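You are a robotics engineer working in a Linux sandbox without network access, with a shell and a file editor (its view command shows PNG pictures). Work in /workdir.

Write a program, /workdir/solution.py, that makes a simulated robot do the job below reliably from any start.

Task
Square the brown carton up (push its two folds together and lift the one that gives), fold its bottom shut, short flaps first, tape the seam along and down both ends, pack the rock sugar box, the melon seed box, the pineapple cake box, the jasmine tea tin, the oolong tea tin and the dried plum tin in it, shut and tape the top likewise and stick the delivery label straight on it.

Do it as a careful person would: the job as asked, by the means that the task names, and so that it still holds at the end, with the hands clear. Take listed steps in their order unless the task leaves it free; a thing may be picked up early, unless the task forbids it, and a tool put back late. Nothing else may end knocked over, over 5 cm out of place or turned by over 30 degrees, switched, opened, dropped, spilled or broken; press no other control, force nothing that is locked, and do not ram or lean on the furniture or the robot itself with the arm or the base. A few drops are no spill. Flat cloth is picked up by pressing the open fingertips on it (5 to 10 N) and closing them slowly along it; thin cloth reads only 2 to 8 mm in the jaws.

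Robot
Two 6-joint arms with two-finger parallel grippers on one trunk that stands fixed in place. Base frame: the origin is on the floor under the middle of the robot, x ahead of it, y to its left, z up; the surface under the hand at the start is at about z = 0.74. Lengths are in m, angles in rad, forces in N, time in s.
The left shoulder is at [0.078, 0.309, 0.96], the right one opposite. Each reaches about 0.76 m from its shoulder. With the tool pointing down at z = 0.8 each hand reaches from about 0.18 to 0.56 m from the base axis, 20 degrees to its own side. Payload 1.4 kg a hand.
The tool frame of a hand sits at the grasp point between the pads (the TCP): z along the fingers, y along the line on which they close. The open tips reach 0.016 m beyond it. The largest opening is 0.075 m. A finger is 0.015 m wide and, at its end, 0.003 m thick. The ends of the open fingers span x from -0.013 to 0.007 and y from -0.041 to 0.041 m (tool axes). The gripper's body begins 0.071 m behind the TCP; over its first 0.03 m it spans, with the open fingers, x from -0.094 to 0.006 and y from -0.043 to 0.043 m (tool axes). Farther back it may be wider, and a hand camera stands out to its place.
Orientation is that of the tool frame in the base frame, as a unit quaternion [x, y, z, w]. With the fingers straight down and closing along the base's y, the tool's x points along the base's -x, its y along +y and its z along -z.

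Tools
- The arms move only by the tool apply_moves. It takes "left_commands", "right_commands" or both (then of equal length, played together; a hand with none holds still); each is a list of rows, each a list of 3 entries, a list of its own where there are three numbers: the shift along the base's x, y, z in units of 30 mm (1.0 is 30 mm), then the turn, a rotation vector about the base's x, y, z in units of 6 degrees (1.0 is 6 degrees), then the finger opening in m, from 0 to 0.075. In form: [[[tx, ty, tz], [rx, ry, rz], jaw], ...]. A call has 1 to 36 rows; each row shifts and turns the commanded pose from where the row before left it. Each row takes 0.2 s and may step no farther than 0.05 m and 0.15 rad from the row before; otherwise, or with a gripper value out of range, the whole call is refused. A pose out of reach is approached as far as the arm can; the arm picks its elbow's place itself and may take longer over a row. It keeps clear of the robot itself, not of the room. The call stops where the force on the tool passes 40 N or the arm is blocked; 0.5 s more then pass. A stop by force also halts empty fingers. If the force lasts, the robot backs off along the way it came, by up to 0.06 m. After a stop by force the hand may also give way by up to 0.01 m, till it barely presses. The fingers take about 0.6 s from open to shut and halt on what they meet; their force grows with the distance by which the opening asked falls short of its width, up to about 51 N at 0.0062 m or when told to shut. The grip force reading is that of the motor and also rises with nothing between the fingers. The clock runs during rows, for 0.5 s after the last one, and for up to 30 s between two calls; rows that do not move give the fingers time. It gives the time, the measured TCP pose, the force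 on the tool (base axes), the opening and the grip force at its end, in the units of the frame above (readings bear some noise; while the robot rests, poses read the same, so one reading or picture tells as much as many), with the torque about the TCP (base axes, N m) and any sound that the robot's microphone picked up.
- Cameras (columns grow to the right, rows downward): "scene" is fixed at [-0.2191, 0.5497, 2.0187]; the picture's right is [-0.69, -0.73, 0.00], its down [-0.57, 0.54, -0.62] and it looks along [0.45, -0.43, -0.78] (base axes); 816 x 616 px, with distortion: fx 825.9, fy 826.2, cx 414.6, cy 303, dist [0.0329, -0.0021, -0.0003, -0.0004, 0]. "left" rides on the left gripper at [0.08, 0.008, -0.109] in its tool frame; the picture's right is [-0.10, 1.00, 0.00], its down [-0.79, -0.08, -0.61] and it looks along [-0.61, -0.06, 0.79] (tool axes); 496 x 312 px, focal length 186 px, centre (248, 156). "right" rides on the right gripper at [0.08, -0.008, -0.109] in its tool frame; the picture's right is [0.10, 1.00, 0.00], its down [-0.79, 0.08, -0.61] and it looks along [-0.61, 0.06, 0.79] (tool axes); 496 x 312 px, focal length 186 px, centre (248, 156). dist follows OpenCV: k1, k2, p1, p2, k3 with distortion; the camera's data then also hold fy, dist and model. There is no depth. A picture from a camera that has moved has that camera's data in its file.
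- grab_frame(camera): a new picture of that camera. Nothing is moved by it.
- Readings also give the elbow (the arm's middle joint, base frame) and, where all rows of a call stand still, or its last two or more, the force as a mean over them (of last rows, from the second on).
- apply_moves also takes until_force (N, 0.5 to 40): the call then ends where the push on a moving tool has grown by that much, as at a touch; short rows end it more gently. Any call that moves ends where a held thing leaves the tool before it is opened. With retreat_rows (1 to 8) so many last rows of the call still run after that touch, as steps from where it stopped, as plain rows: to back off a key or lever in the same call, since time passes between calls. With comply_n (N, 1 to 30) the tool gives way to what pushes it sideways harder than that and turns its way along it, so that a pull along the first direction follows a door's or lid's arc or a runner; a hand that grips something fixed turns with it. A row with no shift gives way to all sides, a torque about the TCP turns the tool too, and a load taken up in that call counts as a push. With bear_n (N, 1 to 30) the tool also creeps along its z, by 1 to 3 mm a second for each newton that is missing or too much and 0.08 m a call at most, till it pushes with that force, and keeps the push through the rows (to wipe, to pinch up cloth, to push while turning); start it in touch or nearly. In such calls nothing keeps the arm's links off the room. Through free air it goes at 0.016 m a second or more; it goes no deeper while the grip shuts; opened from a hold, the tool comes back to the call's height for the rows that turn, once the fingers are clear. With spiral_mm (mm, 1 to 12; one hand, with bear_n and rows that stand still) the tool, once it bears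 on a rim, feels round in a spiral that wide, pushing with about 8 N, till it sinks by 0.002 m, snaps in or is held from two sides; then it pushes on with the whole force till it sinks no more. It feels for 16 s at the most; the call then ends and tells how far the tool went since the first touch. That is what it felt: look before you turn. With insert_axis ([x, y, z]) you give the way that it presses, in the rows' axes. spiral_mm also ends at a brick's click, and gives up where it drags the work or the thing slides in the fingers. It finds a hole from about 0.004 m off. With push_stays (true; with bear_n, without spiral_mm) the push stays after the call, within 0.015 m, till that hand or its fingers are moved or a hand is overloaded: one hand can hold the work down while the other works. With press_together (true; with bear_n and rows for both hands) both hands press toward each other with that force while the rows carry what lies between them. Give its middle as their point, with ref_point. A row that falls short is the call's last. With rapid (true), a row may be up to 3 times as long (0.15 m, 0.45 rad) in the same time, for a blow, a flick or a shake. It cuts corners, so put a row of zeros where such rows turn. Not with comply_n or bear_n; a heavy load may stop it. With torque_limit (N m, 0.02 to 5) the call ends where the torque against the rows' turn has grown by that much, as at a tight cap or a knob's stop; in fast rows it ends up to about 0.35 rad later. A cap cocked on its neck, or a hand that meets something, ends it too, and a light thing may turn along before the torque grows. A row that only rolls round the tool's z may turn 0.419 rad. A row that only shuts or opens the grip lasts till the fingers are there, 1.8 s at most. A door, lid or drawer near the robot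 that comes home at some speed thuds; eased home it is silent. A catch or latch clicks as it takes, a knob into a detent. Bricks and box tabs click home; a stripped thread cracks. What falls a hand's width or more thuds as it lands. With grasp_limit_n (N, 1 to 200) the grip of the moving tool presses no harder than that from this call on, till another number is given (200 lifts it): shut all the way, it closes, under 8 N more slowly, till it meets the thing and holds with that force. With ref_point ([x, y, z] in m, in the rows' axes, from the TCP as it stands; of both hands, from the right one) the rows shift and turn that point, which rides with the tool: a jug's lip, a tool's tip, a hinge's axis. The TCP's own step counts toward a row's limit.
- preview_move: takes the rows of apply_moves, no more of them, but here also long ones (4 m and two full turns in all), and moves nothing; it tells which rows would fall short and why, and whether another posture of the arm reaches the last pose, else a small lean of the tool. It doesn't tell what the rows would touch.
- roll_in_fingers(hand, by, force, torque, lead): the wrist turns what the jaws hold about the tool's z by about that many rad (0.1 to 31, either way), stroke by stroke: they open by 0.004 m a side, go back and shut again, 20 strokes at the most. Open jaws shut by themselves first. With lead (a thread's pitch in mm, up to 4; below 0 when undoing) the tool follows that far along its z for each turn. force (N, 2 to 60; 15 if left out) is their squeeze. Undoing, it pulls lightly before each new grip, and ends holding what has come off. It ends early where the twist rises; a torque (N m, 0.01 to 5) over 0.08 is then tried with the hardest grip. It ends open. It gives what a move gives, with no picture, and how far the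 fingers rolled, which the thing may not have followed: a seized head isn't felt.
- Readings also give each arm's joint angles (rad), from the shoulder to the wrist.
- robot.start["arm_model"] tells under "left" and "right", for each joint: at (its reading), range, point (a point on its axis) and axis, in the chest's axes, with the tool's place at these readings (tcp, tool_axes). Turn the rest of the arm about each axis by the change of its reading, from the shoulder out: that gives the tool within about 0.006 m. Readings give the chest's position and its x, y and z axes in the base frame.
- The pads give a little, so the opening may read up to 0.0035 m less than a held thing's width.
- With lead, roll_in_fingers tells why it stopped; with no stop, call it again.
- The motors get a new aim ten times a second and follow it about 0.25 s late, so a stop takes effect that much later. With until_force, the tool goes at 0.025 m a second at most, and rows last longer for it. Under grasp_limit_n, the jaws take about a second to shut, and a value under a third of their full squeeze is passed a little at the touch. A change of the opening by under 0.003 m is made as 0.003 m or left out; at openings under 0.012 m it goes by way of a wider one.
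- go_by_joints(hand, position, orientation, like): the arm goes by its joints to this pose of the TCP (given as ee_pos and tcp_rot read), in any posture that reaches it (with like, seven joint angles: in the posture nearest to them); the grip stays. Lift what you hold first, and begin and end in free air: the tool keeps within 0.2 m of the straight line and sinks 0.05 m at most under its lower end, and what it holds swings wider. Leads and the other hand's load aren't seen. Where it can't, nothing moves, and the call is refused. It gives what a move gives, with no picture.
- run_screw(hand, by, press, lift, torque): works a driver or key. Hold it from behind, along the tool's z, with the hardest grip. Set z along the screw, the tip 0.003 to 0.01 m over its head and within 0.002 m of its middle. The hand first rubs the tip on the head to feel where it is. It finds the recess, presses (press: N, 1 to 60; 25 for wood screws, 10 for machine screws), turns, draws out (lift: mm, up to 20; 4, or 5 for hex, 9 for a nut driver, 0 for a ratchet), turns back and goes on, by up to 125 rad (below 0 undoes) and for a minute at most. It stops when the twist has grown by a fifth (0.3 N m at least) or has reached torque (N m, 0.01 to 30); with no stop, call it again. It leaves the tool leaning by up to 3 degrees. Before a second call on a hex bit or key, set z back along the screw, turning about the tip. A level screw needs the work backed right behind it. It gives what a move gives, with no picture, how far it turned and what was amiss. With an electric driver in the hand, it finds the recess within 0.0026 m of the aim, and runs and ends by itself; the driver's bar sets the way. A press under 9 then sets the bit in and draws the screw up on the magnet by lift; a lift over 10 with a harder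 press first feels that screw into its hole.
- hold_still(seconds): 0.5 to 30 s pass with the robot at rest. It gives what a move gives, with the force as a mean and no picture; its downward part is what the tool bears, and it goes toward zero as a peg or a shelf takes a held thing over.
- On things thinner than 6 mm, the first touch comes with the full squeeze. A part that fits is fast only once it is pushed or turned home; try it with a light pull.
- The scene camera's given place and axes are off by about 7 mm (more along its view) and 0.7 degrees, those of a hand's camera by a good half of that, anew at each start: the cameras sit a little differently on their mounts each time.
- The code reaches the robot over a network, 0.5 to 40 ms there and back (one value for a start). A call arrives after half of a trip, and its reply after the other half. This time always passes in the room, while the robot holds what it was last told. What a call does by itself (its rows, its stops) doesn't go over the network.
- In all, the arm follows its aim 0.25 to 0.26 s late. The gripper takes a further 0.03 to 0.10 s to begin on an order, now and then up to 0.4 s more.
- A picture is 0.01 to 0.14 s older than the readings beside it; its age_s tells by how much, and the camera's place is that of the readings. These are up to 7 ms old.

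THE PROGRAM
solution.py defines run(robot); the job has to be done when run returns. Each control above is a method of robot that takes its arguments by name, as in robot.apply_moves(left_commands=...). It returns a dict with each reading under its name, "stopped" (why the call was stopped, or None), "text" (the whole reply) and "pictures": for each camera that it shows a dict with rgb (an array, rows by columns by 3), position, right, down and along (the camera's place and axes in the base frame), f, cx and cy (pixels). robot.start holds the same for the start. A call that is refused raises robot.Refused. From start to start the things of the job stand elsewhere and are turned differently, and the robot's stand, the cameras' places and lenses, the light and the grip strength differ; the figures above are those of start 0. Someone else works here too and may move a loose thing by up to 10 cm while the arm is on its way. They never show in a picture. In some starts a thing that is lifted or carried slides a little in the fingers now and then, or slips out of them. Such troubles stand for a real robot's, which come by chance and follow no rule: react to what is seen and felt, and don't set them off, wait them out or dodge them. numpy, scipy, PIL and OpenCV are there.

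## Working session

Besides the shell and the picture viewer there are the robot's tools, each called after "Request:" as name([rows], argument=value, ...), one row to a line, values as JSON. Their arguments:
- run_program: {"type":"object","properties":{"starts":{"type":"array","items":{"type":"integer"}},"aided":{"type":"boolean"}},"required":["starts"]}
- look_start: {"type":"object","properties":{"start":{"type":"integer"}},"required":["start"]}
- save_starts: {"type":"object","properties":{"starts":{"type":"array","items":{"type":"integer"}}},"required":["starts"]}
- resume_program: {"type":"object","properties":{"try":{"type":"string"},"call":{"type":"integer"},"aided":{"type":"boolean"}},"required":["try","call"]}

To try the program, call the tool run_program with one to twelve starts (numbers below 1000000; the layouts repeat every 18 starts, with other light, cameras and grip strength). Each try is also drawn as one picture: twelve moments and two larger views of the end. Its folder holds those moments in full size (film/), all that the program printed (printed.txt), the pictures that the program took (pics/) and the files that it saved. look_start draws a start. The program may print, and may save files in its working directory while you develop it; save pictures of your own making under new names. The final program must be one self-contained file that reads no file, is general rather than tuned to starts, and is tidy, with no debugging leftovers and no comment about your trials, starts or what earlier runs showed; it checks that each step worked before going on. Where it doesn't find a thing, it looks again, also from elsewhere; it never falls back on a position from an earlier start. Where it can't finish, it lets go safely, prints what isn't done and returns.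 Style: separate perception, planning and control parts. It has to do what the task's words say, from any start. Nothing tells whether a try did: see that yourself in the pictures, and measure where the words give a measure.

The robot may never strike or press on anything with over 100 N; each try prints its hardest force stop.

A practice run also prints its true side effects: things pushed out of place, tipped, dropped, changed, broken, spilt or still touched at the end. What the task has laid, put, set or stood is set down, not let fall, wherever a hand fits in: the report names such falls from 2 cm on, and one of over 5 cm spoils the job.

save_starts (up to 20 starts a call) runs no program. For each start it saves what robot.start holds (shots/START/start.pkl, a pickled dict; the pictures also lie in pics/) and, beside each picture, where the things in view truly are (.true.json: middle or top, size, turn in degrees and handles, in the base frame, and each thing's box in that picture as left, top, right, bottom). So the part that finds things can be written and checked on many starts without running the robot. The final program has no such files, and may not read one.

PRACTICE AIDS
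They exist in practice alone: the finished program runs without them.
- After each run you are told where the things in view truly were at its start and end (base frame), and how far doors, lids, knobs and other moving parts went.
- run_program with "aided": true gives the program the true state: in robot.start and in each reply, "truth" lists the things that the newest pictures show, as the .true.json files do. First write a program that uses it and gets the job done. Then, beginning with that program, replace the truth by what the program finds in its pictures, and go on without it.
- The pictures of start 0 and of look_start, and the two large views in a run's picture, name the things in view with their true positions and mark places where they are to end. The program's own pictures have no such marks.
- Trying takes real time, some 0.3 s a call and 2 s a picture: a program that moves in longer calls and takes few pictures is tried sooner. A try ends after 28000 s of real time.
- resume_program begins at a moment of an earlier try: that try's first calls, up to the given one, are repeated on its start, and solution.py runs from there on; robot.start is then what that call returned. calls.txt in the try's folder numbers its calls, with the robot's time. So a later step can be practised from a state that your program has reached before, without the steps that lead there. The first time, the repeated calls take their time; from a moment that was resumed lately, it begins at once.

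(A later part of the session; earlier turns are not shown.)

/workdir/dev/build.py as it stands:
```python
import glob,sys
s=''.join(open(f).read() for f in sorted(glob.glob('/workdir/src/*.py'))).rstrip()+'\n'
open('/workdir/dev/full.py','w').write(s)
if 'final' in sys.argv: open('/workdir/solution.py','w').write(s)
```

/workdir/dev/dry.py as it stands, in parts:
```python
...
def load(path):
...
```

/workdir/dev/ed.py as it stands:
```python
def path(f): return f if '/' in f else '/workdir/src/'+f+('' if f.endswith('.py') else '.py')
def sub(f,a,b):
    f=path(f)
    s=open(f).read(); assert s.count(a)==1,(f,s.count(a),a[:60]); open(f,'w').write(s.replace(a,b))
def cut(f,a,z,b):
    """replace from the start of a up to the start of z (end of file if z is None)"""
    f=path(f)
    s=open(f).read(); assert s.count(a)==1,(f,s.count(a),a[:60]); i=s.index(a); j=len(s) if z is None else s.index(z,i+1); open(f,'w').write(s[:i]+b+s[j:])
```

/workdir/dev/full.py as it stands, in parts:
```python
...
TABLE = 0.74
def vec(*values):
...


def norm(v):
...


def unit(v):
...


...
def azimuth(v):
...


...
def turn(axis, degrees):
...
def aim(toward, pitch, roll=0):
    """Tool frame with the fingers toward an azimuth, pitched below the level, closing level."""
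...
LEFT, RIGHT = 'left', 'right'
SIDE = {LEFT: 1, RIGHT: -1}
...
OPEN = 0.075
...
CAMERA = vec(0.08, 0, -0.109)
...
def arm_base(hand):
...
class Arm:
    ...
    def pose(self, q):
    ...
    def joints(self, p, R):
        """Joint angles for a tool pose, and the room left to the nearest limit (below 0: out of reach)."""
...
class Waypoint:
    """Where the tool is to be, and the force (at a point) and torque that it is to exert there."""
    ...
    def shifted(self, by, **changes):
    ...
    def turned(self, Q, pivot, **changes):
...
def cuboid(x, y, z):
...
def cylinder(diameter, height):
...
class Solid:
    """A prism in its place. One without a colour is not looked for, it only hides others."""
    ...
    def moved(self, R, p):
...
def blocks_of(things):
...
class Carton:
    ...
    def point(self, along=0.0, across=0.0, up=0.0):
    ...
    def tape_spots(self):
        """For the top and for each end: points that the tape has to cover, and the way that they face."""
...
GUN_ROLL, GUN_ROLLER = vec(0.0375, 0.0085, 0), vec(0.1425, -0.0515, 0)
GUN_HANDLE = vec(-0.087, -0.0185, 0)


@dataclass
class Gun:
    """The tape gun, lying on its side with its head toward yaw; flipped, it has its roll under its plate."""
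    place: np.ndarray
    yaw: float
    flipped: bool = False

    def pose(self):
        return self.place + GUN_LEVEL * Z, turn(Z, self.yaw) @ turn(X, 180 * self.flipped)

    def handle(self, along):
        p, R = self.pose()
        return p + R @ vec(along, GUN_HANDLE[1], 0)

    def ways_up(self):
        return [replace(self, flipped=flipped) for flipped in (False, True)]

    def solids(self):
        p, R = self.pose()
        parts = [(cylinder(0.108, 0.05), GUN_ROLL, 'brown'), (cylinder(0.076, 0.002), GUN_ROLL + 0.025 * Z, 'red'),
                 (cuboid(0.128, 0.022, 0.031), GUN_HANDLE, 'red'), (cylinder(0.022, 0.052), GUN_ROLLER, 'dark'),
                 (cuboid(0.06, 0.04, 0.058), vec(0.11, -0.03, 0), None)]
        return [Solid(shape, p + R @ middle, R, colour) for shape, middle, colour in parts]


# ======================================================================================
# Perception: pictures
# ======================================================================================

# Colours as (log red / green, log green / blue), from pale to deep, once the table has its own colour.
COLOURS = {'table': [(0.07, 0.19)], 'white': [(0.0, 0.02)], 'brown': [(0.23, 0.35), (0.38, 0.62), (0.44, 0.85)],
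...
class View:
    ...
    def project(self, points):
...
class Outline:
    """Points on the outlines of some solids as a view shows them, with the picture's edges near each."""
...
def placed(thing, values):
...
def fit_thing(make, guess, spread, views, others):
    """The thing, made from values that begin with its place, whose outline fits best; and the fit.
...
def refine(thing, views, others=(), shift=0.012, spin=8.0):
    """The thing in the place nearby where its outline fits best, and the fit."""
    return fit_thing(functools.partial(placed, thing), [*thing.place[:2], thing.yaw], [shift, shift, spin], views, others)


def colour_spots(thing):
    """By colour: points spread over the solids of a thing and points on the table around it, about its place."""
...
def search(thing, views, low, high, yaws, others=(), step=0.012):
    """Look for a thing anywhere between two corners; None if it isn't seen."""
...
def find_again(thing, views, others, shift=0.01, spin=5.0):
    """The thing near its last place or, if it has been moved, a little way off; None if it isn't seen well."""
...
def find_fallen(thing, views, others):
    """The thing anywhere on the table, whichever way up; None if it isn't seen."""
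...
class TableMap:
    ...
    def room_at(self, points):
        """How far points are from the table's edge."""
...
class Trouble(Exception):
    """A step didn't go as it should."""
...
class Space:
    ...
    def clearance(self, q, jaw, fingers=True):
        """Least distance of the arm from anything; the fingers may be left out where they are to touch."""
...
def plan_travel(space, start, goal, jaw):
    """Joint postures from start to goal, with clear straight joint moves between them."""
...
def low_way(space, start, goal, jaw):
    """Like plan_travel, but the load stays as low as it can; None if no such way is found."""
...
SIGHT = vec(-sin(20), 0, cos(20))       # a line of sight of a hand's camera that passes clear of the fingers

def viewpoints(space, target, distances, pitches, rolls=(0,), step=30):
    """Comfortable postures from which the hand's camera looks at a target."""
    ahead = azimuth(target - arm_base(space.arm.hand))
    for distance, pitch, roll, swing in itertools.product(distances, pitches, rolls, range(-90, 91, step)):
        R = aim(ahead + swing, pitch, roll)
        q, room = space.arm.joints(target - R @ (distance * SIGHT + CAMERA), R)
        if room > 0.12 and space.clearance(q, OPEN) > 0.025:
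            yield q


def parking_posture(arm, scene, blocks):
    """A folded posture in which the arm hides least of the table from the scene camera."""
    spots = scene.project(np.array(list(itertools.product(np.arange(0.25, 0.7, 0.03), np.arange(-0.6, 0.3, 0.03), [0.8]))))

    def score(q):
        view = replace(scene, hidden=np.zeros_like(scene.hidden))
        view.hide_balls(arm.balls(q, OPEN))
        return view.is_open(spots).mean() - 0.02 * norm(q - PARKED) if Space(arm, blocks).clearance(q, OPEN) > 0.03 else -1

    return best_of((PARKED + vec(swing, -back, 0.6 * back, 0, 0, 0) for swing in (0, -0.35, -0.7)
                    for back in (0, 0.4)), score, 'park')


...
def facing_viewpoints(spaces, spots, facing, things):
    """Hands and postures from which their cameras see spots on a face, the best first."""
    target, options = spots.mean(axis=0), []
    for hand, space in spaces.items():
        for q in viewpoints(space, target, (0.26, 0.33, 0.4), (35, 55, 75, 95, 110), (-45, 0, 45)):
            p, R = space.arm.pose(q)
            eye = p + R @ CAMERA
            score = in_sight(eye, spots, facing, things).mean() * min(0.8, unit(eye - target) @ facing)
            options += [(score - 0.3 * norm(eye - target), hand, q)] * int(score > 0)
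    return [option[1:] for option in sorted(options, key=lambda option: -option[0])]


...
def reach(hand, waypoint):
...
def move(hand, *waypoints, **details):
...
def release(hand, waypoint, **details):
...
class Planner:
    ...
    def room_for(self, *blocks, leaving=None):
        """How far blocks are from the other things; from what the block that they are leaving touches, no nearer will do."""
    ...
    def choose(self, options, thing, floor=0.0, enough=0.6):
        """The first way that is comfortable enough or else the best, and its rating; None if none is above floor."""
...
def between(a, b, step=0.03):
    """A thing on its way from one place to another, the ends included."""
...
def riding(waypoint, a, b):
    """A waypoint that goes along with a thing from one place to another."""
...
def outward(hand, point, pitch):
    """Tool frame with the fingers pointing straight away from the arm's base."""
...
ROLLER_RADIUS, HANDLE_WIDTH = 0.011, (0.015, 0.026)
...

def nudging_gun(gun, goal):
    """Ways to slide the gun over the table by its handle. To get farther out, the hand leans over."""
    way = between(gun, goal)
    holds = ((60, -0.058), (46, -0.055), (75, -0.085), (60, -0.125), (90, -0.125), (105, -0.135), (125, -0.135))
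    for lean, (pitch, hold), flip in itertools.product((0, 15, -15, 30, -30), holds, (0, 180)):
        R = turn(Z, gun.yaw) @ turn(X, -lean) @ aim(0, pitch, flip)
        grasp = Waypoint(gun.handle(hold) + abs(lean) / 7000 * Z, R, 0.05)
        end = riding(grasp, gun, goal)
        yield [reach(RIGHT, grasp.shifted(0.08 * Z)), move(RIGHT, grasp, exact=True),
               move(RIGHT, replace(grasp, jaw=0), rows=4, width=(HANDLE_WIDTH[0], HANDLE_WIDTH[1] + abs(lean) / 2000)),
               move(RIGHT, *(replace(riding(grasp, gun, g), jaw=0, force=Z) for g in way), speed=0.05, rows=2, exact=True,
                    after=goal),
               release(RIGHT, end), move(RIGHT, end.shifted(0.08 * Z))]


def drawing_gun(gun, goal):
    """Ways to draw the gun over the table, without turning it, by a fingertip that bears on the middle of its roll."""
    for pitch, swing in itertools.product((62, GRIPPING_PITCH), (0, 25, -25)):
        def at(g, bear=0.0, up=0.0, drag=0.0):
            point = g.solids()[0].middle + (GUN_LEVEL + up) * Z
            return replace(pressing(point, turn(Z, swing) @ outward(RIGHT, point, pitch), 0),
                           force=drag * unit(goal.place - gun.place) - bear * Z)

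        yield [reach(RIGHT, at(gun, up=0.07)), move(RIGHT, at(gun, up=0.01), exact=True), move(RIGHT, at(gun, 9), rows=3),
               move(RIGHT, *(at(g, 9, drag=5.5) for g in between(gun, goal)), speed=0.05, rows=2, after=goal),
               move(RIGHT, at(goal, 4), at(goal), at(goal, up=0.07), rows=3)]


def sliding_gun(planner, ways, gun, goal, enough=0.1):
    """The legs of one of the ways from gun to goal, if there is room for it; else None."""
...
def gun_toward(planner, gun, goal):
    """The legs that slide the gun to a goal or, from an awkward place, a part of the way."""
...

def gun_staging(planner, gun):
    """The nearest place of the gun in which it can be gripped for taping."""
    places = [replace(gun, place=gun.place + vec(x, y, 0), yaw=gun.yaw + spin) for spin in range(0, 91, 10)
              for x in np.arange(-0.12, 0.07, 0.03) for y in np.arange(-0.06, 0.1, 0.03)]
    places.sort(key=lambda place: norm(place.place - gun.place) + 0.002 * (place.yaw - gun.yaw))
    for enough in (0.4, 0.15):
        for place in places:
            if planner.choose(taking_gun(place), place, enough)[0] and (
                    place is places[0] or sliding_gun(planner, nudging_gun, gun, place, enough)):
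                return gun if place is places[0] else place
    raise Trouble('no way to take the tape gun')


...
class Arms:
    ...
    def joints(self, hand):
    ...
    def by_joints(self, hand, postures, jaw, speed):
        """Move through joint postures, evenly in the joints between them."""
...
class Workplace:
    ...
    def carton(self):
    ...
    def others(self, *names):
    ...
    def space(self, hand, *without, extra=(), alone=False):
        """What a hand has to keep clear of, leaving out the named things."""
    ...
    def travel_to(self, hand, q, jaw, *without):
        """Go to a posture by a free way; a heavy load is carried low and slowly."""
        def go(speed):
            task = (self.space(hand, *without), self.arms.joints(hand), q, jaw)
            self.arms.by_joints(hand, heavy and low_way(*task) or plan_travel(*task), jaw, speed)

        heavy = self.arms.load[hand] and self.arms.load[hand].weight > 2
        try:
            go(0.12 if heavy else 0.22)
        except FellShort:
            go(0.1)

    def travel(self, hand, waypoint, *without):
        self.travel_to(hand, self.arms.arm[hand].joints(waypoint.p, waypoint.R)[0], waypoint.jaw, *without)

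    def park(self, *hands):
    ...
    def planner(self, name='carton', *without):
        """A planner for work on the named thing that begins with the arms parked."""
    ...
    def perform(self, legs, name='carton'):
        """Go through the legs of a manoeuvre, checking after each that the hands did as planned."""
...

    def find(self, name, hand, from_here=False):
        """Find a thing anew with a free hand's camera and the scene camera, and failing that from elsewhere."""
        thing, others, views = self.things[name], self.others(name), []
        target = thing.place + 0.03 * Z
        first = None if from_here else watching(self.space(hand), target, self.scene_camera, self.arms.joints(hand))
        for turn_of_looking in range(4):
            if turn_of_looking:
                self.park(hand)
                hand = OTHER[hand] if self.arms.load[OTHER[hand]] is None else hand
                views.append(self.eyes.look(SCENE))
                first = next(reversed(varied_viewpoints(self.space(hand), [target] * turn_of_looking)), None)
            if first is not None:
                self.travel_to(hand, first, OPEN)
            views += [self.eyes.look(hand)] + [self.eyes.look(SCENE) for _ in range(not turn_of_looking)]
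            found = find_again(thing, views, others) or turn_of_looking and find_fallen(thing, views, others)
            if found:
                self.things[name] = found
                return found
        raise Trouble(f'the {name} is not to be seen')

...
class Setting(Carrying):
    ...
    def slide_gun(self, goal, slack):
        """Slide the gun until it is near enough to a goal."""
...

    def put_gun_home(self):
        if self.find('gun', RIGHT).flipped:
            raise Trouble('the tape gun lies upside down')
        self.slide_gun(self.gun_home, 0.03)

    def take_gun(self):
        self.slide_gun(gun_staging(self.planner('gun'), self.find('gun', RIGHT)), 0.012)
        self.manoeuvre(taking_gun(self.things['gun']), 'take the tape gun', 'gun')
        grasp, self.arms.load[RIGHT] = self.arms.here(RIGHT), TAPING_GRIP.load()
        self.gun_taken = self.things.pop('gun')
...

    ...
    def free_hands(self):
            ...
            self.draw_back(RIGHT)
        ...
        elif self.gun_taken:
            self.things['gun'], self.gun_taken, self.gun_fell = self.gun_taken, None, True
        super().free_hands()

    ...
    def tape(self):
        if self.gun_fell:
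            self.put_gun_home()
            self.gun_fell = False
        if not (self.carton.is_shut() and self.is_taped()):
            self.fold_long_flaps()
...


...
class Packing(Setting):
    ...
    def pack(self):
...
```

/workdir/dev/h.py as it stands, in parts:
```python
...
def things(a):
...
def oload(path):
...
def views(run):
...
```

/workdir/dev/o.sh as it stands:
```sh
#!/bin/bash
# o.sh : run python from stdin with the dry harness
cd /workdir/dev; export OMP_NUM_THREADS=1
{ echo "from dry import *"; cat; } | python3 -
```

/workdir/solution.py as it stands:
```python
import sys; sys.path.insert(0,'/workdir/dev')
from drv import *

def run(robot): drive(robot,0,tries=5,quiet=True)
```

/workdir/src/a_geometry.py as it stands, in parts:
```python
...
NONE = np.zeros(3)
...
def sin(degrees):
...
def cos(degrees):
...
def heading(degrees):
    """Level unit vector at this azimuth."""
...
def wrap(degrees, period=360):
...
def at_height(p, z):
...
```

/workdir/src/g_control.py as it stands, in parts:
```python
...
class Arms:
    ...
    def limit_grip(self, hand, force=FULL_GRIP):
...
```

```bash
cd /workdir/dev && python3 - <<'E'
from ed import *
cut('e_travel','def viewpoints(space','def parking_posture','''def viewpoints(space, target, distances, pitches, rolls=(0,), glances=(0,)):
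    """Comfortable postures from which the hand's camera looks at a target, straight or at a glance to one side."""
    ahead = azimuth(target - arm_base(space.arm.hand))
    for distance, pitch, roll, glance, swing in itertools.product(distances, pitches, rolls, glances, range(-90, 91, 30)):
        R = aim(ahead + swing, pitch, roll)
        q, room = space.arm.joints(target - R @ (distance * turn(X, glance) @ SIGHT + CAMERA), R)
        if room > 0.12 and space.clearance(q, OPEN) > 0.025:
            yield q


''')
sub('e_travel','(35, 55, 75, 95, 110), (-45, 0, 45)):','(35, 55, 75, 95, 110), (-45, 0, 45), (0, -30, 30)):')
E
grep -n "viewpoints(" ../src/*.py | cut -c1-170; python3 build.py; cd ..; dev/o.sh <<'E'
import time
for ck in ('127_start100/trouble','127_start93/8'):
    w=oload(ck)
    c=w.carton
    for spots,facing in c.tape_spots():
        target=spots.mean(0); t=time.time()
        o=facing_viewpoints({h:w.space(h) for h in SIDE},spots,facing,w.others())
        def d(h,q):
            p,R=w.arms.arm[h].pose(q); eye=p+R@CAMERA; s=(target-eye)@R
            return h[0],float(round(unit(eye-target)@facing,2)),float(round(norm(eye-target),2)),round(math.degrees(math.atan2(s[1],s[2])))
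        print(ck,len(o),d(*o[0]),d(*o[len(o)//3]),round(time.time()-t,1))
E
```

```text
../src/e_travel.py:158:def viewpoints(space, target, distances, pitches, rolls=(0,), glances=(0,)):
../src/e_travel.py:191:    return max(viewpoints(space, target, (0.3, 0.37), (50, 70, 90), (-40, 0, 40)), key=score, default=None)
../src/e_travel.py:194:def facing_viewpoints(spaces, spots, facing, things):
../src/e_travel.py:198:        for q in viewpoints(space, target, (0.26, 0.33, 0.4), (35, 55, 75, 95, 110), (-45, 0, 45), (0, -30, 30)):
../src/e_travel.py:219:def varied_viewpoints(space, targets):
../src/e_travel.py:223:        options = list(viewpoints(space, target, (0.28, 0.36, 0.45), (15, 35, 55, 75, 95), (-90, -45, 0, 45, 90)))
../src/h_work.py:138:                first = next(reversed(varied_viewpoints(self.space(hand), [target] * turn_of_looking)), None)
../src/h_work.py:152:        options = facing_viewpoints({hand: self.space(hand) for hand in SIDE}, spots, facing, self.others())
../src/h_work.py:239:            shots += [self.shoot_from(hand, q) for q in varied_viewpoints(self.space(hand), targets[hand])]
127_start100/trouble 236 ('r', 0.85, 0.26, 0) ('r', 0.57, 0.33, 0) 0.6
127_start100/trouble 15 ('r', 0.54, 0.26, 30) ('r', 0.41, 0.26, 0) 0.5
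127_start100/trouble 186 ('r', 0.82, 0.26, -30) ('l', 0.76, 0.33, 0) 0.6
127_start93/8 319 ('r', 0.86, 0.26, 30) ('l', 0.63, 0.26, 0) 0.6
127_start93/8 21 ('r', 0.57, 0.26, 30) ('r', 0.47, 0.26, 30) 0.6
127_start93/8 281 ('r', 0.81, 0.26, -30) ('r', 0.69, 0.33, -30) 0.8
```

```bash
cd /workdir/dev && python3 - <<'E'
from ed import *
cut('h_work','''        """Go to a posture by a free way; a heavy''','''    def travel(self''','''        """Go to a posture by a free way; a load is carried low and slowly."""
        def go(speed):
            task = (self.space(hand, *without), self.arms.joints(hand), q, jaw)
            self.arms.by_joints(hand, self.arms.load[hand] and low_way(*task) or plan_travel(*task), jaw, speed)

        try:
            go(0.12 if self.arms.load[hand] else 0.22)
        except FellShort:
            go(0.1)

''')
E
python3 build.py; cd ..; cat dev/gp.py | head -30; grep -n "def play" -A25 dev/dry.py
```

```text
from dry import *
def trace(ck,steps=('tape',)):
    w=dry(oload(ck)); a=w.arms; bj=a.by_joints
    def by(h,qs,jaw,sp):
        if a.load[h] is not None and a.load[h].weight>3:
            out=[]; rows=0
            for u,v in zip(qs,qs[1:]):
                n=max(1,int(np.abs(v-u).max()/0.25))
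                for t in np.linspace(0,1,n+1)[bool(out):]:
                    q=u+(v-u)*t; b=a.arm[h].balls(q,0,a.load[h])[BOTH_FINGERS+len(PALM_BALLS):-13]; p,R=a.arm[h].pose(q)
                    G=R@TAPING_GRIP.R.T; m=b[:6,:3].mean(0)
                    out.append(f'{m[0]*100:.0f},{m[1]*100:.0f} h{((b[:,2]-b[:,3]).min()-TABLE)*100:.0f} t{np.degrees(np.arccos(G[2,2])):.0f}')
                out[-1]+=' |'
            print('  ',*out,sep='  ')
        bj(h,qs,jaw,sp)
    a.by_joints=by
    for s in steps: getattr(w,s)()
    print(ck,w.carton.place.round(2),round(w.carton.yaw),'gun',w.things['gun'].place.round(2),round(w.things['gun'].yaw),'home',w.gun_home.place.round(2),round(w.gun_home.yaw))
    return w
if __name__=='__main__':
    for c in sys.argv[1:]: trace(c)
31:def play(path,steps,quiet=False):
32-    w=dry(load(path)); t0=time.process_time()
33-    try:
34-        for s in steps or ALL: n,*x=s.split(); t1=time.process_time(); getattr(w,n)(*x); w.ratings+=[f'{n} {time.process_time()-t1:.0f}s =0']*(time.process_time()-t1>25)
35-    except Trouble as e: pickle.dump((w.things,w.packed,w.arms.load),open('/tmp/dry_'+path.split('/')[0].split('start')[-1]+'.pkl','wb')); w.ratings.append(f'TROUBLE {e} in {s} '+' < '.join(f.name for f in traceback.extract_tb(e.__traceback__)[:1:-1] if 'full' in f.filename))
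36-    low=lambda r:'TROUBLE' in r or '=' in r and float(r.split('=')[1])<0.25
37-    print(path,'; '.join(r for r in w.ratings if not quiet or low(r)),f'| n {len(w.ratings)} cpu {time.process_time()-t0:.0f}',flush=True); return w
38-def one(s): play(str(s),[],True)
39-if __name__=='__main__':
40-    if sys.argv[1]=='all':
41-        import multiprocessing; multiprocessing.Pool(2).map(one,[int(x) for x in sys.argv[2:]] or range(18),1)
42-    else: play(sys.argv[1],sys.argv[2:])
```

```bash
cd /workdir && dev/o.sh <<'E'
import time
for ck in ('127_start85/5','127_start93/5'):
    w=dry(oload(ck)); a=w.arms; bj=a.by_joints
    lw=full.low_way
    def timed(*x):
        t=time.process_time(); r=lw(*x); print('  low',r is not None,round(time.process_time()-t,1),end=' '); return r
    full.low_way=timed
    def by(h,qs,jaw,sp):
        if a.load[h] is not None:
            out=[]
            for u,v in zip(qs,qs[1:]):
                p=a.arm[h].pose(u)[0]; out.append(f'{p[0]*100:.0f},{p[1]*100:.0f},{(p[2]-TABLE)*100:.0f}')
            p=a.arm[h].pose(qs[-1])[0]; print(h[0],*out,f'{p[0]*100:.0f},{p[1]*100:.0f},{(p[2]-TABLE)*100:.0f}')
        bj(h,qs,jaw,sp)
    a.by_joints=by
    w.pack(); print(ck,w.carton.place.round(2)); full.low_way=lw
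E
```

```text
  low True 0.4 r 51,6,9 52,-5,20 50,-13,26 47,-21,24
  low True 0.4 r 42,22,9 49,10,11 51,1,17 50,-13,26 47,-21,24
  low True 0.2 l 28,18,9 30,16,11 32,13,11 36,6,8 38,-0,9
  low False 0.2 r 38,-0,9 39,1,24 40,-20,29 41,-20,24
  low True 0.2 l 38,17,9 39,7,8 38,0,9
  low False 0.2 r 38,-0,9 39,1,24 40,-20,29 41,-20,24
  low True 0.3 r 50,20,8 53,12,8 55,4,11 54,-5,20 51,-13,26 47,-21,23
  low True 0.3 l 63,14,9 59,9,8 51,4,8 43,1,8 37,0,9
  low True 0.5 r 37,-0,8 43,-2,17 44,-11,26 47,-21,23
127_start85/5 [ 0.41 -0.19  0.74]
  low True 0.4 r 47,10,9 50,-2,20 49,-15,26 47,-21,24
  low True 0.3 r 39,18,9 42,14,11 48,-1,20 48,-13,26 47,-21,24
  low False 0.1 r 39,7,9 40,8,27 41,-20,24
  low True 0.3 l 61,11,9 60,6,8 57,4,8 55,3,8 50,1,8 43,1,8 38,1,9
  low False 0.1 r 38,-0,9 39,1,25 40,-20,29 41,-20,24
  low True 0.3 r 52,15,8 54,8,8 54,-3,17 51,-14,26 47,-21,23
  low True 0.2 l 28,15,9 33,11,8 36,6,8 38,1,8 38,0,9
  low True 0.4 r 37,0,8 40,-3,20 43,-7,23 45,-14,26 47,-20,23 47,-21,23
127_start93/5 [ 0.41 -0.19  0.74]
```

```bash
cd /workdir && grep -n "flipped" src/*.py | cut -c1-150; cat src/f0_plan.py | sed -n 1,112p; grep -n "^def riding" -A8 src/*.py;  grep -n "^def between" -A8 src/*.py; grep -n "^def aim" -A8 src/*.py; grep -n "^def outward" -A5 src/*.py; grep -n "^class Waypoint" -A22 src/*.py
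```

```text
src/c_things.py:266:    """The tape gun, lying on its side with its head toward yaw; flipped, it has its roll under its plate."""
src/c_things.py:269:    flipped: bool = False
src/c_things.py:272:        return self.place + GUN_LEVEL * Z, turn(Z, self.yaw) @ turn(X, 180 * self.flipped)
src/c_things.py:279:        return [replace(self, flipped=flipped) for flipped in (False, True)]
src/i_setup.py:92:        if self.find('gun', RIGHT).flipped:
# ======================================================================================
# Planning: manoeuvres and where to do them
# ======================================================================================

class NoRoom(Trouble):
    """There is no way to do some work."""


@dataclass
class Leg:
    """A part of a manoeuvre: waypoints by hand, for one hand or for both in step."""
    chains: dict
    speed: float = 0.08     # 0 for any free way to the waypoint
    rows: int = 1           # at least so many to each waypoint
    exact: bool = False     # what friction leaves of the error is taken out at its end
    level: bool = False     # the same for hands that slide a thing over the table
    feels: bool = False     # it ends bearing down; the error in height that this shows is allowed for in later legs
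    hold: float = 0.0       # seconds to stay at its end
    width: tuple = None     # the opening has to end between these
    slack: float = 0.04     # the hands have to end this near to their waypoints
    sound: str = None       # what has to be heard during it
    opens: bool = False     # the carton has to be seen no longer flat at its end
    after: object = None    # how the thing that is worked on stands at its end
    swept: tuple = ()       # blocks that have to be clear of the other things
    comfort: float = 1.0    # it is rated no higher than this


def reach(hand, waypoint):
    return Leg({hand: [waypoint]}, 0)


def move(hand, *waypoints, **details):
    return Leg({hand: list(waypoints)}, **details)


def both(*pairs, **details):
    return Leg({hand: [pair[hand] for pair in pairs] for hand in SIDE}, **details)


def pinch_card(hand, waypoint):
    return move(hand, replace(waypoint, jaw=0), rows=4, width=(0.0005, 0.007))


def release(hand, waypoint, **details):
    return move(hand, waypoint, rows=3, **details)


class Planner:
    """Rates manoeuvres with a thing, given the arms, their postures and loads, and the other things."""

    def __init__(self, arms, postures, loads, blocks, table):
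        self.arms, self.loads, self.blocks, self.table = arms, loads, blocks, table
        self.resting = {hand: arms[hand].balls(postures[hand], OPEN, loads[hand]) + vec(0, 0, 0, 0.02) for hand in SIDE}
        self.rim = np.vstack([block.rim() for block in blocks + ROBOT_BODY])
        self.rim = self.rim[(self.rim[:, 2] > TABLE - 0.01) & (self.rim[:, 0] < 0.85)]

    def room_for(self, *blocks, leaving=None):
        """How far blocks are from the other things; from what the block that they are leaving touches, no nearer will do."""
        excused = np.maximum(0, 0.006 - leaving.distance(self.rim)) if leaving else 0
        return min((block.distance(self.rim) + excused).min() for block in blocks)

    def footing(self, carton):
        """How safely the carton stands there: on the table and clear of the other things."""
        hull = carton.hull()
        middle, corners = (self.table.room_at(carton.place + share * (hull.corners() - hull.middle)).min()
                           for share in ((0.5, 0.5) if carton.lying else (0.65, 1.0)))
        return min(self.room_for(hull), middle, corners + 0.0115) / 0.025

    def rate(self, legs, thing, floor=0.0):
        """How comfortable a manoeuvre is, in joint room and clearance; the rating stops once it is under floor."""
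        worst = min([leg.comfort for leg in legs] + [
            self.room_for(*leg.swept, leaving=leg.level and thing.hull()) / 0.02 for leg in legs if leg.swept])
        for leg in legs:
            for hand, chain in leg.chains.items():
                for waypoint in chain:
                    if worst < floor:
                        return worst
                    worst = min(worst, self.arms[hand].aims(waypoint, self.loads[hand])[1] / 0.3)
        balls, commanded, pushes, work = dict(self.resting), dict(self.resting), {}, blocks_of([thing])
        for leg in legs:
            later = work if leg.after is None else blocks_of([leg.after])
            spaces = {hand: Space(self.arms[hand], self.blocks + work * (leg.speed == 0), None, self.loads[hand],
                                  work if later is work else ()) for hand in leg.chains}
            for waypoints in zip(*leg.chains.values()):
                for (hand, space), w in zip(spaces.items(), waypoints):
                    if worst < floor:
                        return worst
                    q = space.arm.joints(w.p, w.R)[0]
                    space.others, balls[hand] = balls[OTHER[hand]], space.arm.balls(q, w.jaw, space.load)
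                    worst = min(worst, space.clearance(q, w.jaw, leg.speed == 0) / 0.02)
                    pushes[hand] = norm(w.force) > 4
                    commanded[hand] = space.arm.commanded_balls(w, space.load) if pushes[hand] or space.load else balls[hand]
                    if any(pushes.values()):
                        worst = min(worst, allowed(commanded[hand], commanded[OTHER[hand]]) / 0.012)
            work = later
        return worst

    def choose(self, options, thing, floor=0.0, enough=0.6):
        """The first way that is comfortable enough or else the best, and its rating; None if none is above floor."""
        best = None
        for legs in options:
            rating = self.rate(legs, thing, floor)
            if rating > floor:
                best, floor = legs, rating
                if rating >= enough:
                    break
        return best, floor

    def can_slide(self, carton, floor=0.15):
        """Whether the hands can get at the carton to slide it."""
        return self.choose(shifting(carton, carton), carton, floor, floor)[0] is not None

src/f1_carton.py:37:def riding(waypoint, a, b):
src/f1_carton.py-38-    """A waypoint that goes along with a thing from one place to another."""
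src/f1_carton.py-39-    return waypoint.turned(turn(Z, b.yaw - a.yaw), a.place).shifted(b.place - a.place)
src/f1_carton.py-40-
src/f1_carton.py-41-
src/f1_carton.py-42-def inward(hand, yaw, lean, slant):
src/f1_carton.py-43-    """Tool frame with the fingers down, leaning toward the other hand along yaw and slanting away from the robot."""
src/f1_carton.py-44-    return aim(yaw + 90, 90 - slant) @ turn(X, SIDE[hand] * lean)
src/f1_carton.py-45-
--
src/f2_flaps.py:57:def riding_wall(carton, before):
src/f2_flaps.py-58-    """The carton shifted so that its near wall is where it was before."""
src/f2_flaps.py-59-    return replace(carton, place=carton.place + before.wall(NEAR)[0] - carton.wall(NEAR)[0])
src/f2_flaps.py-60-
src/f2_flaps.py-61-
src/f2_flaps.py-62-def keeping_down(carton):
src/f2_flaps.py-63-    """Ways for the right fingertip to keep the right flap down: the legs that press it, and the one that leaves it."""
src/f2_flaps.py-64-    hinge, _, into = carton.hinge(RIGHT)
src/f2_flaps.py-65-    first = min(carton.flaps[RIGHT], 75)
src/f1_carton.py:13:def between(a, b, step=0.03):
src/f1_carton.py-14-    """A thing on its way from one place to another, the ends included."""
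src/f1_carton.py-15-    spin = wrap(b.yaw - a.yaw)
src/f1_carton.py-16-    count = 2 + int(max(norm(b.place - a.place) / step, abs(spin) / 10))
src/f1_carton.py-17-    return [replace(a, place=a.place + (b.place - a.place) * t, yaw=a.yaw + spin * t) for t in np.linspace(0, 1, count)]
src/f1_carton.py-18-
src/f1_carton.py-19-
src/f1_carton.py-20-def passing(a, b):
src/f1_carton.py-21-    """How the carton may come to rest on its way from one place and shape to another."""
src/a_geometry.py:83:def aim(toward, pitch, roll=0):
src/a_geometry.py-84-    """Tool frame with the fingers toward an azimuth, pitched below the level, closing level."""
src/a_geometry.py-85-    return frame(cos(pitch) * heading(toward) - sin(pitch) * Z, heading(toward + 90)) @ turn(Z, roll)
src/a_geometry.py-86-
src/a_geometry.py-87-
src/a_geometry.py-88-def box_distance(local, half, is_round):
src/a_geometry.py-89-    """Distance of points from a box or an upright cylinder about the origin; below 0 inside."""
src/a_geometry.py-90-    d = np.abs(local)
src/a_geometry.py-91-    d[..., 0] = np.where(is_round, np.hypot(d[..., 0], d[..., 1]), d[..., 0])
src/f1_carton.py:47:def outward(hand, point, pitch):
src/f1_carton.py-48-    """Tool frame with the fingers pointing straight away from the arm's base."""
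src/f1_carton.py-49-    return aim(azimuth(point - arm_base(hand)), pitch)
src/f1_carton.py-50-
src/f1_carton.py-51-
src/f1_carton.py-52-def sliding(carton, goal):
src/b_arm.py:182:class Waypoint:
src/b_arm.py-183-    """Where the tool is to be, and the force (at a point) and torque that it is to exert there."""
src/b_arm.py-184-    p: np.ndarray
src/b_arm.py-185-    R: np.ndarray
src/b_arm.py-186-    jaw: float = 0.0
src/b_arm.py-187-    force: np.ndarray = field(default_factory=NONE.copy)
src/b_arm.py-188-    point: np.ndarray = None
src/b_arm.py-189-    torque: np.ndarray = field(default_factory=NONE.copy)
src/b_arm.py-190-
src/b_arm.py-191-    def shifted(self, by, **changes):
src/b_arm.py-192-        point = None if self.point is None else self.point + by
src/b_arm.py-193-        return replace(self, p=self.p + by, point=point, **changes)
src/b_arm.py-194-
src/b_arm.py-195-    def turned(self, Q, pivot, **changes):
src/b_arm.py-196-        point = None if self.point is None else pivot + Q @ (self.point - pivot)
src/b_arm.py-197-        return replace(self, p=pivot + Q @ (self.p - pivot), R=Q @ self.R, point=point, **changes)
src/b_arm.py-198-
src/b_arm.py-199-
src/b_arm.py-200-def fingertip(point, R, force=NONE, jaw=0.0):
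src/b_arm.py-201-    """Waypoint that has the end of the fingers at a point."""
src/b_arm.py-202-    return Waypoint(point - R @ TIP, R, jaw, force, point)
src/b_arm.py-203-
src/b_arm.py-204-
```

```bash
cd /workdir/dev && python3 - <<'E'
from ed import *
cut('c_things','GUN_HANDLE = vec',None,'''GUN_HANDLE = vec(-0.087, -0.0185, 0)
GUN_PARTS = [Solid(shape, middle, np.eye(3), colour) for shape, middle, colour in (
    (cylinder(0.108, 0.05), GUN_ROLL, 'brown'), (cylinder(0.076, 0.002), GUN_ROLL + 0.025 * Z, 'red'),
    (cuboid(0.128, 0.022, 0.031), GUN_HANDLE, 'red'), (cylinder(0.022, 0.052), GUN_ROLLER, 'dark'),
    (cuboid(0.06, 0.04, 0.058), vec(0.11, -0.03, 0), None))]
GUN_CORNERS = np.vstack([part.middle + part.shape.corners for part in GUN_PARTS])


@dataclass
class Gun:
    """The tape gun, with its head toward yaw. It belongs on its plate; a fall may leave it rolled, with its head risen."""
    place: np.ndarray
    yaw: float
    roll: float = 0.0
    rise: float = 0.0

    def pose(self):
        R = turn(Z, self.yaw) @ turn(Y, -self.rise) @ turn(X, self.roll)
        return self.place - (GUN_CORNERS @ R[2]).min() * Z, R

    def handle(self, along):
        p, R = self.pose()
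        return p + R @ vec(along, GUN_HANDLE[1], 0)

    def ways_up(self):
        return [replace(self, roll=roll, rise=rise) for roll, rise in ((0, 0), (180, 0), (90, 6), (-90, 21), (-90, -15), (-90, -50))]

    def solids(self):
        p, R = self.pose()
        return [part.moved(R, p) for part in GUN_PARTS]


''')
sub('d_wfind','''    """The thing in the place nearby where its outline fits best, and the fit."""
''','''    """The thing in the place nearby where its outline fits best, and the fit."""
    if isinstance(thing, Gun) and thing.roll % 180:     # on its edge, it may lean any way
        return fit_thing(lambda values: Gun(placed(thing, values).place, *values[2:5]),
                         [*thing.place[:2], thing.yaw, thing.roll, thing.rise], [shift, shift, spin, 12, 12], views, others)
''')
E
sed -i "s/if self.find('gun', RIGHT).flipped:/if self.find('gun', RIGHT).roll:/" ../src/i_setup.py; python3 build.py; cd ..; dev/o.sh <<'E'
import time
vs=list(views('127_start97'))
print([(n,cam) for n,cam,v,th,T in vs][-12:])
th=vs[-1][3]; g=th['gun']; g=Gun(g.place,g.yaw); others=[t for k,t in th.items() if k!='gun']
V=[v for n,cam,v,_,_ in vs][-8:]
for k in (4,8):
  for lying in g.ways_up():
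    t=time.time()
    f=search(lying,V[:k],(0.15,-0.85),(0.9,0.5),np.arange(-180,180,12),others,0.015)
    if f: f,fit=refine(f,V[:k],others,0.01,5); print(k,lying.roll,lying.rise,f.place.round(3),round(f.yaw),round(f.roll),round(f.rise),round(fit.share,2),round(fit.found),fit.spread[:5].round(4),round(time.time()-t,1))
    else: print(k,lying.roll,lying.rise,None,round(time.time()-t,1))
print(vs[-1][4].keys())
E
```

```text
[(392, 'scene'), (393, 'left'), (395, 'right'), (396, 'scene'), (399, 'right'), (400, 'scene'), (402, 'scene'), (403, 'left'), (404, 'scene'), (406, 'right'), (408, 'scene'), (409, 'left')]
4 0 0 None 3.2
4 180 0 None 2.2
4 90 6 [ 0.538 -0.286  0.74 ] 178 93 -26 0.44 76 [0.002 0.001 0.472 0.944 1.409] 2.6
4 -90 21 None 2.6
4 -90 -15 [ 0.564 -0.293  0.74 ] -175 -83 -43 0.63 95 [0.001 0.001 0.502 0.716 1.564] 2.3
4 -90 -50 [ 0.564 -0.293  0.74 ] -175 -83 -43 0.63 96 [0.001 0.001 0.501 0.699 1.585] 2.3
8 0 0 None 3.4
8 180 0 None 4.4
8 90 6 None 4.4
8 -90 21 None 4.4
8 -90 -15 [ 0.565 -0.29   0.74 ] -172 -79 -55 0.58 171 [0.001 0.001 0.416 0.641 0.649] 4.2
8 -90 -50 [ 0.564 -0.291  0.74 ] -172 -79 -53 0.58 170 [0.001 0.001 0.428 0.556 0.968] 4.2
dict_keys(['rock sugar box', 'brown carton inside', 'melon seed box', 'pineapple cake box', 'jasmine tea tin', 'oolong tea tin', 'dried plum tin', 'delivery label', 'brown carton front bottom flap', 'brown carton left bottom flap', 'brown carton back bottom flap', 'brown carton left wall', 'brown carton back wall', 'brown carton left top flap', 'brown carton front top flap', 'brown carton back top flap', 'label feeder', 'brown carton', 'red tape gun', 'long post', 'copper valve needle', 'short post', 'post block', 'brown carton right bottom flap', 'brown carton right wall', 'brown carton right top flap', 'carton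 leaflet'])
```

```bash
cd /workdir && grep -n "^def " dev/viz.py dev/dry.py dev/h.py dev/xj.py | cut -c1-140 | head -60; dev/o.sh <<'E'
from viz import *
vs=list(views('127_start97'))
g=Gun(vec(0.564,-0.291,TABLE),-173,-81,-50)
ims=[]
for n,cam,v,_,T in vs[-8:]:
    o=Outline(v,g.solids(),3); c=v.project(g.pose()[0][None])[0]
    if len(o.pixels)<10: continue
    im=np.clip(v.rgb[:,:,::-1]*300,0,255).astype(np.uint8); im=cv2.resize(im,None,fx=2,fy=2)
    for p in o.pixels: cv2.circle(im,tuple((2*p+0.5).astype(int)),1,(255,255,0),-1)
    im=np.pad(im,((200,200),(200,200),(0,0))); x,y=(2*c).astype(int); ims.append(im[y+20:y+380,x+20:x+380])
cv2.imwrite('/workdir/v/a.png',np.hstack([i for i in ims if i.shape[:2]==(360,360)][:4])); print(len(ims), vs[-1][4]['red tape gun'])
E
```

```text
dev/viz.py:2:def draw(view,solids,scale=2,flip=None,reach=3):
dev/viz.py:12:def sheet(ims,cols,name='a'):
dev/dry.py:3:def dry(w,log=None):
dev/dry.py:28:def load(path):
dev/dry.py:31:def play(path,steps,quiet=False):
dev/dry.py:38:def one(s): play(str(s),[],True)
dev/h.py:17:def state(a,names='FBF BBF LBF RBF LW'):
dev/h.py:24:def save(a,name,**v):
dev/h.py:27:def load(robot,path):
dev/h.py:30:def space(a,hand,blocks=()): return Space(a.arm[hand],blocks,a.balls(OTHER[hand]),a.load[hand])
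dev/h.py:31:def travel(a,hand,w,blocks=()):
dev/h.py:35:def park(a,hand,blocks=(),jaw=OPEN): travel(a,hand,Waypoint(*a.arm[hand].pose(PARKED),jaw),blocks)
dev/h.py:36:def grab(a,c): return a.picture(c)
dev/h.py:37:def things(a):
dev/h.py:39:def wsave(w,name,**v):
dev/h.py:42:def wload(robot,path,cls=None):
dev/h.py:46:def fake(things,cal=None,table=None,fixtures=None,q=None):
dev/h.py:54:def oload(path):
dev/h.py:56:def why(space,w,fingers=True):
dev/h.py:61:def watch(w):
dev/h.py:68:def dump(w): pickle.dump(w.eyes.seen,open('views.pkl','wb'))
dev/h.py:69:def views(run):
dev/h.py:71:def session(robot,path,body):
dev/h.py:76:def diag(P,legs,carton,lim=0.5):
dev/xj.py:2:def first(w,a):
dev/xj.py:4:def jam(side,at=(2,4,5,6)):
dev/xj.py:21:def lab(w,a):
5 {'name': 'red tape gun', 'centre': [0.57, -0.293, 0.827], 'size': [0.307, 0.125, 0.058], 'yaw': -175.0, 'tilt': 90, 'foot_top_z': [0.671, 0.983], 'handles': [[0.619, -0.289, 0.908]]}
```

View /workdir/v/a.png

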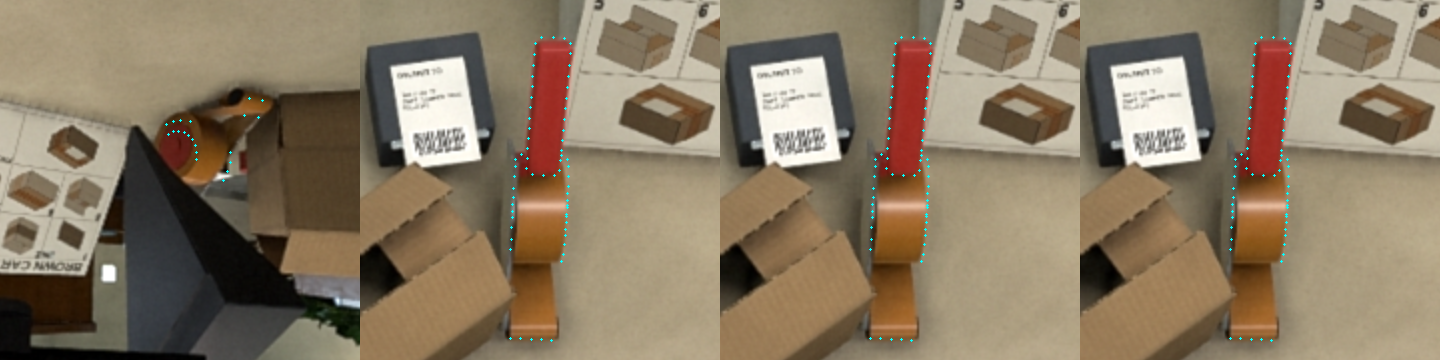

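```bash
cd /workdir/dev && python3 - <<'E'
from ed import *
sub('d_wfind','''        return fit_thing(lambda values: Gun(placed(thing, values).place, *values[2:5]),
                         [*thing.place[:2], thing.yaw, thing.roll, thing.rise], [shift, shift, spin, 12, 12], views, others)
''','''        gun, fit = fit_thing(lambda values: Gun(at_height(values[:3], TABLE), *values[2:5]),
                             [*thing.place[:2], thing.yaw, thing.roll, thing.rise], [shift, shift, spin, 12, 12], views, others)
        if abs(sin(gun.roll)) > 0.3:
            return gun, fit
        thing = Gun(gun.place, gun.yaw, 180 * (cos(gun.roll) < 0))
''')
sub('d_wfind','if isinstance(thing, Gun) and thing.roll % 180:     # on its edge, it may lean any way','if isinstance(thing, Gun) and thing.on_edge():     # it may lean any way')
sub('c_things','''    def handle(self, along):''','''    def on_edge(self):
        return bool(self.roll % 180)

    def handle(self, along):''')
cut('f3_tape','def nudging_gun','def drawing_gun','''def pinch_handle(gun, grasp, lean=0):
    widest = (0.035 if gun.on_edge() else HANDLE_WIDTH[1]) + abs(lean) / 2000
    return [reach(RIGHT, grasp.shifted(0.08 * Z)), move(RIGHT, grasp, exact=True),
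            move(RIGHT, replace(grasp, jaw=0), rows=4, width=(HANDLE_WIDTH[0], widest))]


def nudging_gun(gun, goal):
    """Ways to slide the gun over the table by its handle. To get farther out, the hand leans over."""
    way, lift = between(gun, goal), (2.5 if gun.on_edge() else 1) * Z
    holds = ((60, -0.058), (46, -0.055), (75, -0.085), (60, -0.125), (90, -0.125), (105, -0.135), (125, -0.135), (140, -0.11))
    for lean, (pitch, hold), flip in itertools.product((0, 15, -15, 30, -30), holds, (0, 180)):
        R = turn(Z, gun.yaw) @ turn(X, -lean) @ aim(0, pitch, flip)
        grasp = Waypoint(gun.handle(hold) + abs(lean) / 7000 * Z, R, 0.05 + 0.02 * gun.on_edge())
        end = riding(grasp, gun, goal)
        yield [*pinch_handle(gun, grasp, lean),
               move(RIGHT, *(replace(riding(grasp, gun, g), jaw=0, force=lift) for g in way), speed=0.05, rows=2, exact=True,
                    after=goal),
               release(RIGHT, end), move(RIGHT, end.shifted(0.08 * Z))]


def in_plane(point, yaw, pitch, flip):
    """Tool frame that closes across a yaw, and otherwise points away from the right arm's base at about a pitch."""
    way = outward(RIGHT, point, pitch)[:, 2]
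    return aim(yaw, math.degrees(math.atan2(-way[2], way @ heading(yaw))), flip)


def tipping_gun(gun):
    """Ways to tip the gun from its edge toward its plate, until it goes on by itself."""
    (p, R), side = gun.pose(), -np.sign(sin(gun.roll))
    foot, left = gun.place - 0.025 * side * heading(gun.yaw + 90), abs(wrap(gun.roll))
    flat = turn(heading(gun.yaw), side * left)
    after = Gun(at_height(foot + flat @ (p - foot), TABLE), azimuth(flat @ R[:, 0]))
    for rest, hold, pitch, flip in itertools.product((35, 50), (-0.065, -0.095, -0.125), (60, 80, 40), (0, 180)):
        grasp = Waypoint(gun.handle(hold), in_plane(gun.handle(hold), gun.yaw, pitch, flip), 0.07)
        way = [grasp.turned(turn(heading(gun.yaw), side * angle), foot) for angle in np.linspace(0, max(left - rest, 10), 6)]
        out = way[-1].shifted(-0.06 * way[-1].R[:, 2])
        yield [*pinch_handle(gun, grasp),
               move(RIGHT, *(replace(w, jaw=0, force=Z) for w in way), speed=0.06, rows=2, after=after, swept=blocks_of([after])),
               release(RIGHT, way[-1]), move(RIGHT, out, out.shifted(0.04 * Z), speed=0.04)]


def flipping_gun(gun):
    """Ways to turn the gun over: it is stood on its head by the handle's end, which pivots in the fingers, and laid back."""
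    def end_at(g, angle):
        p, R = g.pose()
        head = p + R @ GUN_ROLLER
        return head + turn(heading(g.yaw + 90), angle) @ (g.handle(-0.133) - head) - 0.018 * (1 - cos(angle)) * Z

    def waypoint(point, yaw, pitch, flip):
        pitch -= np.interp(point[2], (TABLE + 0.1, TABLE + 0.3), (0, 10))
        return Waypoint(point, in_plane(point, yaw, pitch, flip), 0, 1.5 * Z)

    head, angles = gun.place + gun.pose()[1] @ GUN_ROLLER, (0, 15, 30, 45, 60, 75, 90)
    for spin, pitch, flip in itertools.product((180, -180, 135, -135, 90, -90, 45, -45, 0), (75, 60, 90, 45), (0, 180)):
        yaw = gun.yaw + spin
        after = Gun(head - turn(Z, yaw + 180) @ GUN_ROLLER, yaw + 180)
        up = [waypoint(end_at(gun, angle), gun.yaw, pitch, flip) for angle in angles]
        round_ = [waypoint(head + turn(Z, by) @ (up[-1].p - head), gun.yaw + by, pitch, flip)
                  for by in np.linspace(0, spin, 2 + abs(spin) // 23)]
        down = [waypoint(end_at(after, angle), yaw, pitch, flip) for angle in angles[::-1]]
        first, last = (replace(w, jaw=0.05, force=NONE) for w in (up[0], down[-1]))
        yield [*pinch_handle(gun, first),
               move(RIGHT, *up, *round_, *down, speed=0.07, rows=2, after=after, swept=blocks_of([after])),
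               move(RIGHT, replace(last, jaw=0), rows=3), release(RIGHT, last), move(RIGHT, last.shifted(0.08 * Z))]


''')
sub('f3_tape','''def gun_staging(planner, gun):''','''def gun_righting(planner, gun, home):
    """The legs that put a fallen gun back on its plate or, failing that, slide it to where that can be done."""
    def righting(place, enough):
        ways = (tipping_gun if gun.on_edge() else flipping_gun)(place)
        return planner.choose((legs for legs in ways if planner.table.room_at(legs[3].after.place)[0] > 0.08), place, enough)[0]

    places = [replace(gun, place=vec(x, y, TABLE), yaw=gun.yaw + spin) for spin in range(-120, 121, 30)
              for x in np.arange(0.34, 0.55, 0.05) for y in np.arange(-0.52, -0.3, 0.05)]
    places.sort(key=lambda place: norm(place.place - gun.place) + 0.0014 * abs(place.yaw - gun.yaw))
    slides = (sliding_gun(planner, nudging_gun, gun, place) for place in places
              if planner.room_for(*blocks_of([place])) > 0.03 and righting(place, 0.35))
    return righting(gun, 0.05) or next(filter(None, slides), None) or gun_toward(planner, gun, home)


def gun_staging(planner, gun):''')
cut('i_setup','    def put_gun_home','    def take_gun','''    def right_gun(self):
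        """Find the gun after a fall, and put it back on its plate. Its handle has to pivot in the grip if it is flipped."""
        for _ in range(6):
            gun = self.find('gun', RIGHT, fallen=True)
            self.gun_fell = bool(gun.roll)
            if not self.gun_fell:
                return
            self.park()
            self.arms.limit_grip(RIGHT, 200 if gun.on_edge() else 24)
            self.perform(gun_righting(self.planner('gun'), gun, self.gun_home), 'gun')
            self.arms.limit_grip(RIGHT)
            self.park(RIGHT)
        raise Trouble('the tape gun does not lie on its plate')

    def put_gun_home(self):
        if self.gun_fell or self.find('gun', RIGHT).roll:
            self.right_gun()
        self.slide_gun(self.gun_home, 0.03)

''')
sub('i_setup','''            self.put_gun_home()
            self.gun_fell = False
''','''            self.put_gun_home()
''')
sub('i_setup','''            self.things['gun'], self.gun_taken, self.gun_fell = self.gun_taken, None, True
''','''            self.things['gun'] = replace(self.gun_taken, place=at_height(self.arms.pose(RIGHT)[0], TABLE))
            self.gun_taken, self.gun_fell = None, True
''')
sub('h_work','def find(self, name, hand, from_here=False):','def find(self, name, hand, from_here=False, fallen=False):')
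sub('h_work','''            found = find_again(thing, views, others) or turn_of_looking and find_fallen(thing, views, others)
''','''            found = None if fallen else find_again(thing, views, others)
            found = found or (fallen or turn_of_looking) and find_fallen(thing, views, others)
''')
E
grep -n "def limit_grip" -A6 ../src/g_control.py; grep -n "^def at_height" -A3 ../src/a_geometry.py; grep -n "^def turn" -A6 ../src/a_geometry.py; python3 build.py; sed -n 1,30p dry.py
```

```text
181:    def limit_grip(self, hand, force=FULL_GRIP):
182-        if force != self.grip_limit[hand]:
183-            self._call('apply_moves', grasp_limit_n=force, **{hand + '_commands': [[[0, 0, 0], [0, 0, 0], self.command[hand][2]]]})
184-            self.grip_limit[hand] = force
185-
186-    def grip(self, hand, jaw):
187-        """Open or shut the fingers where they are; returns the opening reached."""
60:def at_height(p, z):
61-    return vec(p[0], p[1], z)
62-
63-
72:def turn(axis, degrees):
73-    return from_rotvec(unit(axis) * math.radians(degrees))
74-
75-
76-def frame(z, y):
77-    """Rotation whose z is given and whose y is as near as can be to the given one."""
78-    z = unit(z)
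"""run steps offline with perfect arms and eyes"""
from drv import *
def dry(w,log=None):
    a=w.arms; w.ratings=[]
    def put(h,q,jaw):
        p,M=ideal_pose(h,q); a.reply.update({h+'_ee_pos':p,h+'_tcp_rot':Rotation.from_matrix(M).as_quat(),h+'_joint angles':np.insert(q,2,0),h+'_width':jaw}); a.command[h]=(p,M,jaw)
    def follow(speed=0,rows=0,**chains):
        for h,c in chains.items():
            for x in c: a._command_for(h,x)
            put(h,a.arm[h].joints(c[-1].p,c[-1].R)[0],c[-1].jaw)
    a.follow=follow; a.by_joints=lambda h,qs,jaw,sp:put(h,qs[-1],jaw); a.settle=a.wait=lambda *x:None; a.heard=lambda s:True
    perform=w.perform
    w.perform=lambda legs,*n:perform([replace(l,width=None) for l in legs],*n); w.attempt=lambda f,*x,**k:f(*x)
    def take(c):
        w.ratings.append(c.hand[0]+' '+c.good.name.split()[0]+'>'*c.packs); a.load[c.hand]=held(c.good,c.taking[1]); a.go(c.hand,replace(c.taking[0],jaw=0)); return (0,1)
    w.take=take
    def inspect(*g,**k): w.park(); return w.things['carton']
    w.inspect=inspect; w.find=lambda n,*x,**k:w.things[n]; w.refresh=lambda:None
    w.lies_flat=lambda:False; w.is_taped=lambda:True; w.is_there=lambda g:g.name!='label'; w.see_label=lambda:label_on(w.carton,-1); w.eyes.look=lambda c:None; full.colour_share=lambda *a:0
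    m=w.manoeuvre
    def man(options,what,name='carton',floor=0.0):
        options=list(options); c=w.things[name]; r=w.planner(name).choose(options,c)[1]; w.ratings.append(f'{what}@{c.place[0]:.2f},{c.place[1]:.2f},{c.yaw:.0f}={r:.1f}'.replace('the ','').replace('0.','.')); m(options,what,name,floor)
    def grip(h,jaw,limit=None): put(h,a.joints(h),jaw); return jaw
    a.grip=grip; a.limit_grip=lambda *x:None
    w.manoeuvre=man
    return w
ALL='square_up stand_up fold_short_flaps tape turn_over pack fold_short_flaps tape put_gun_home stick_label'.split()
def load(path):
    if not path.isdigit(): return oload(path.replace('@','087_start'))
    import off; w=off.world(int(path)); w.shapes=[]; w.gun_home=w.things['gun']; return w
```

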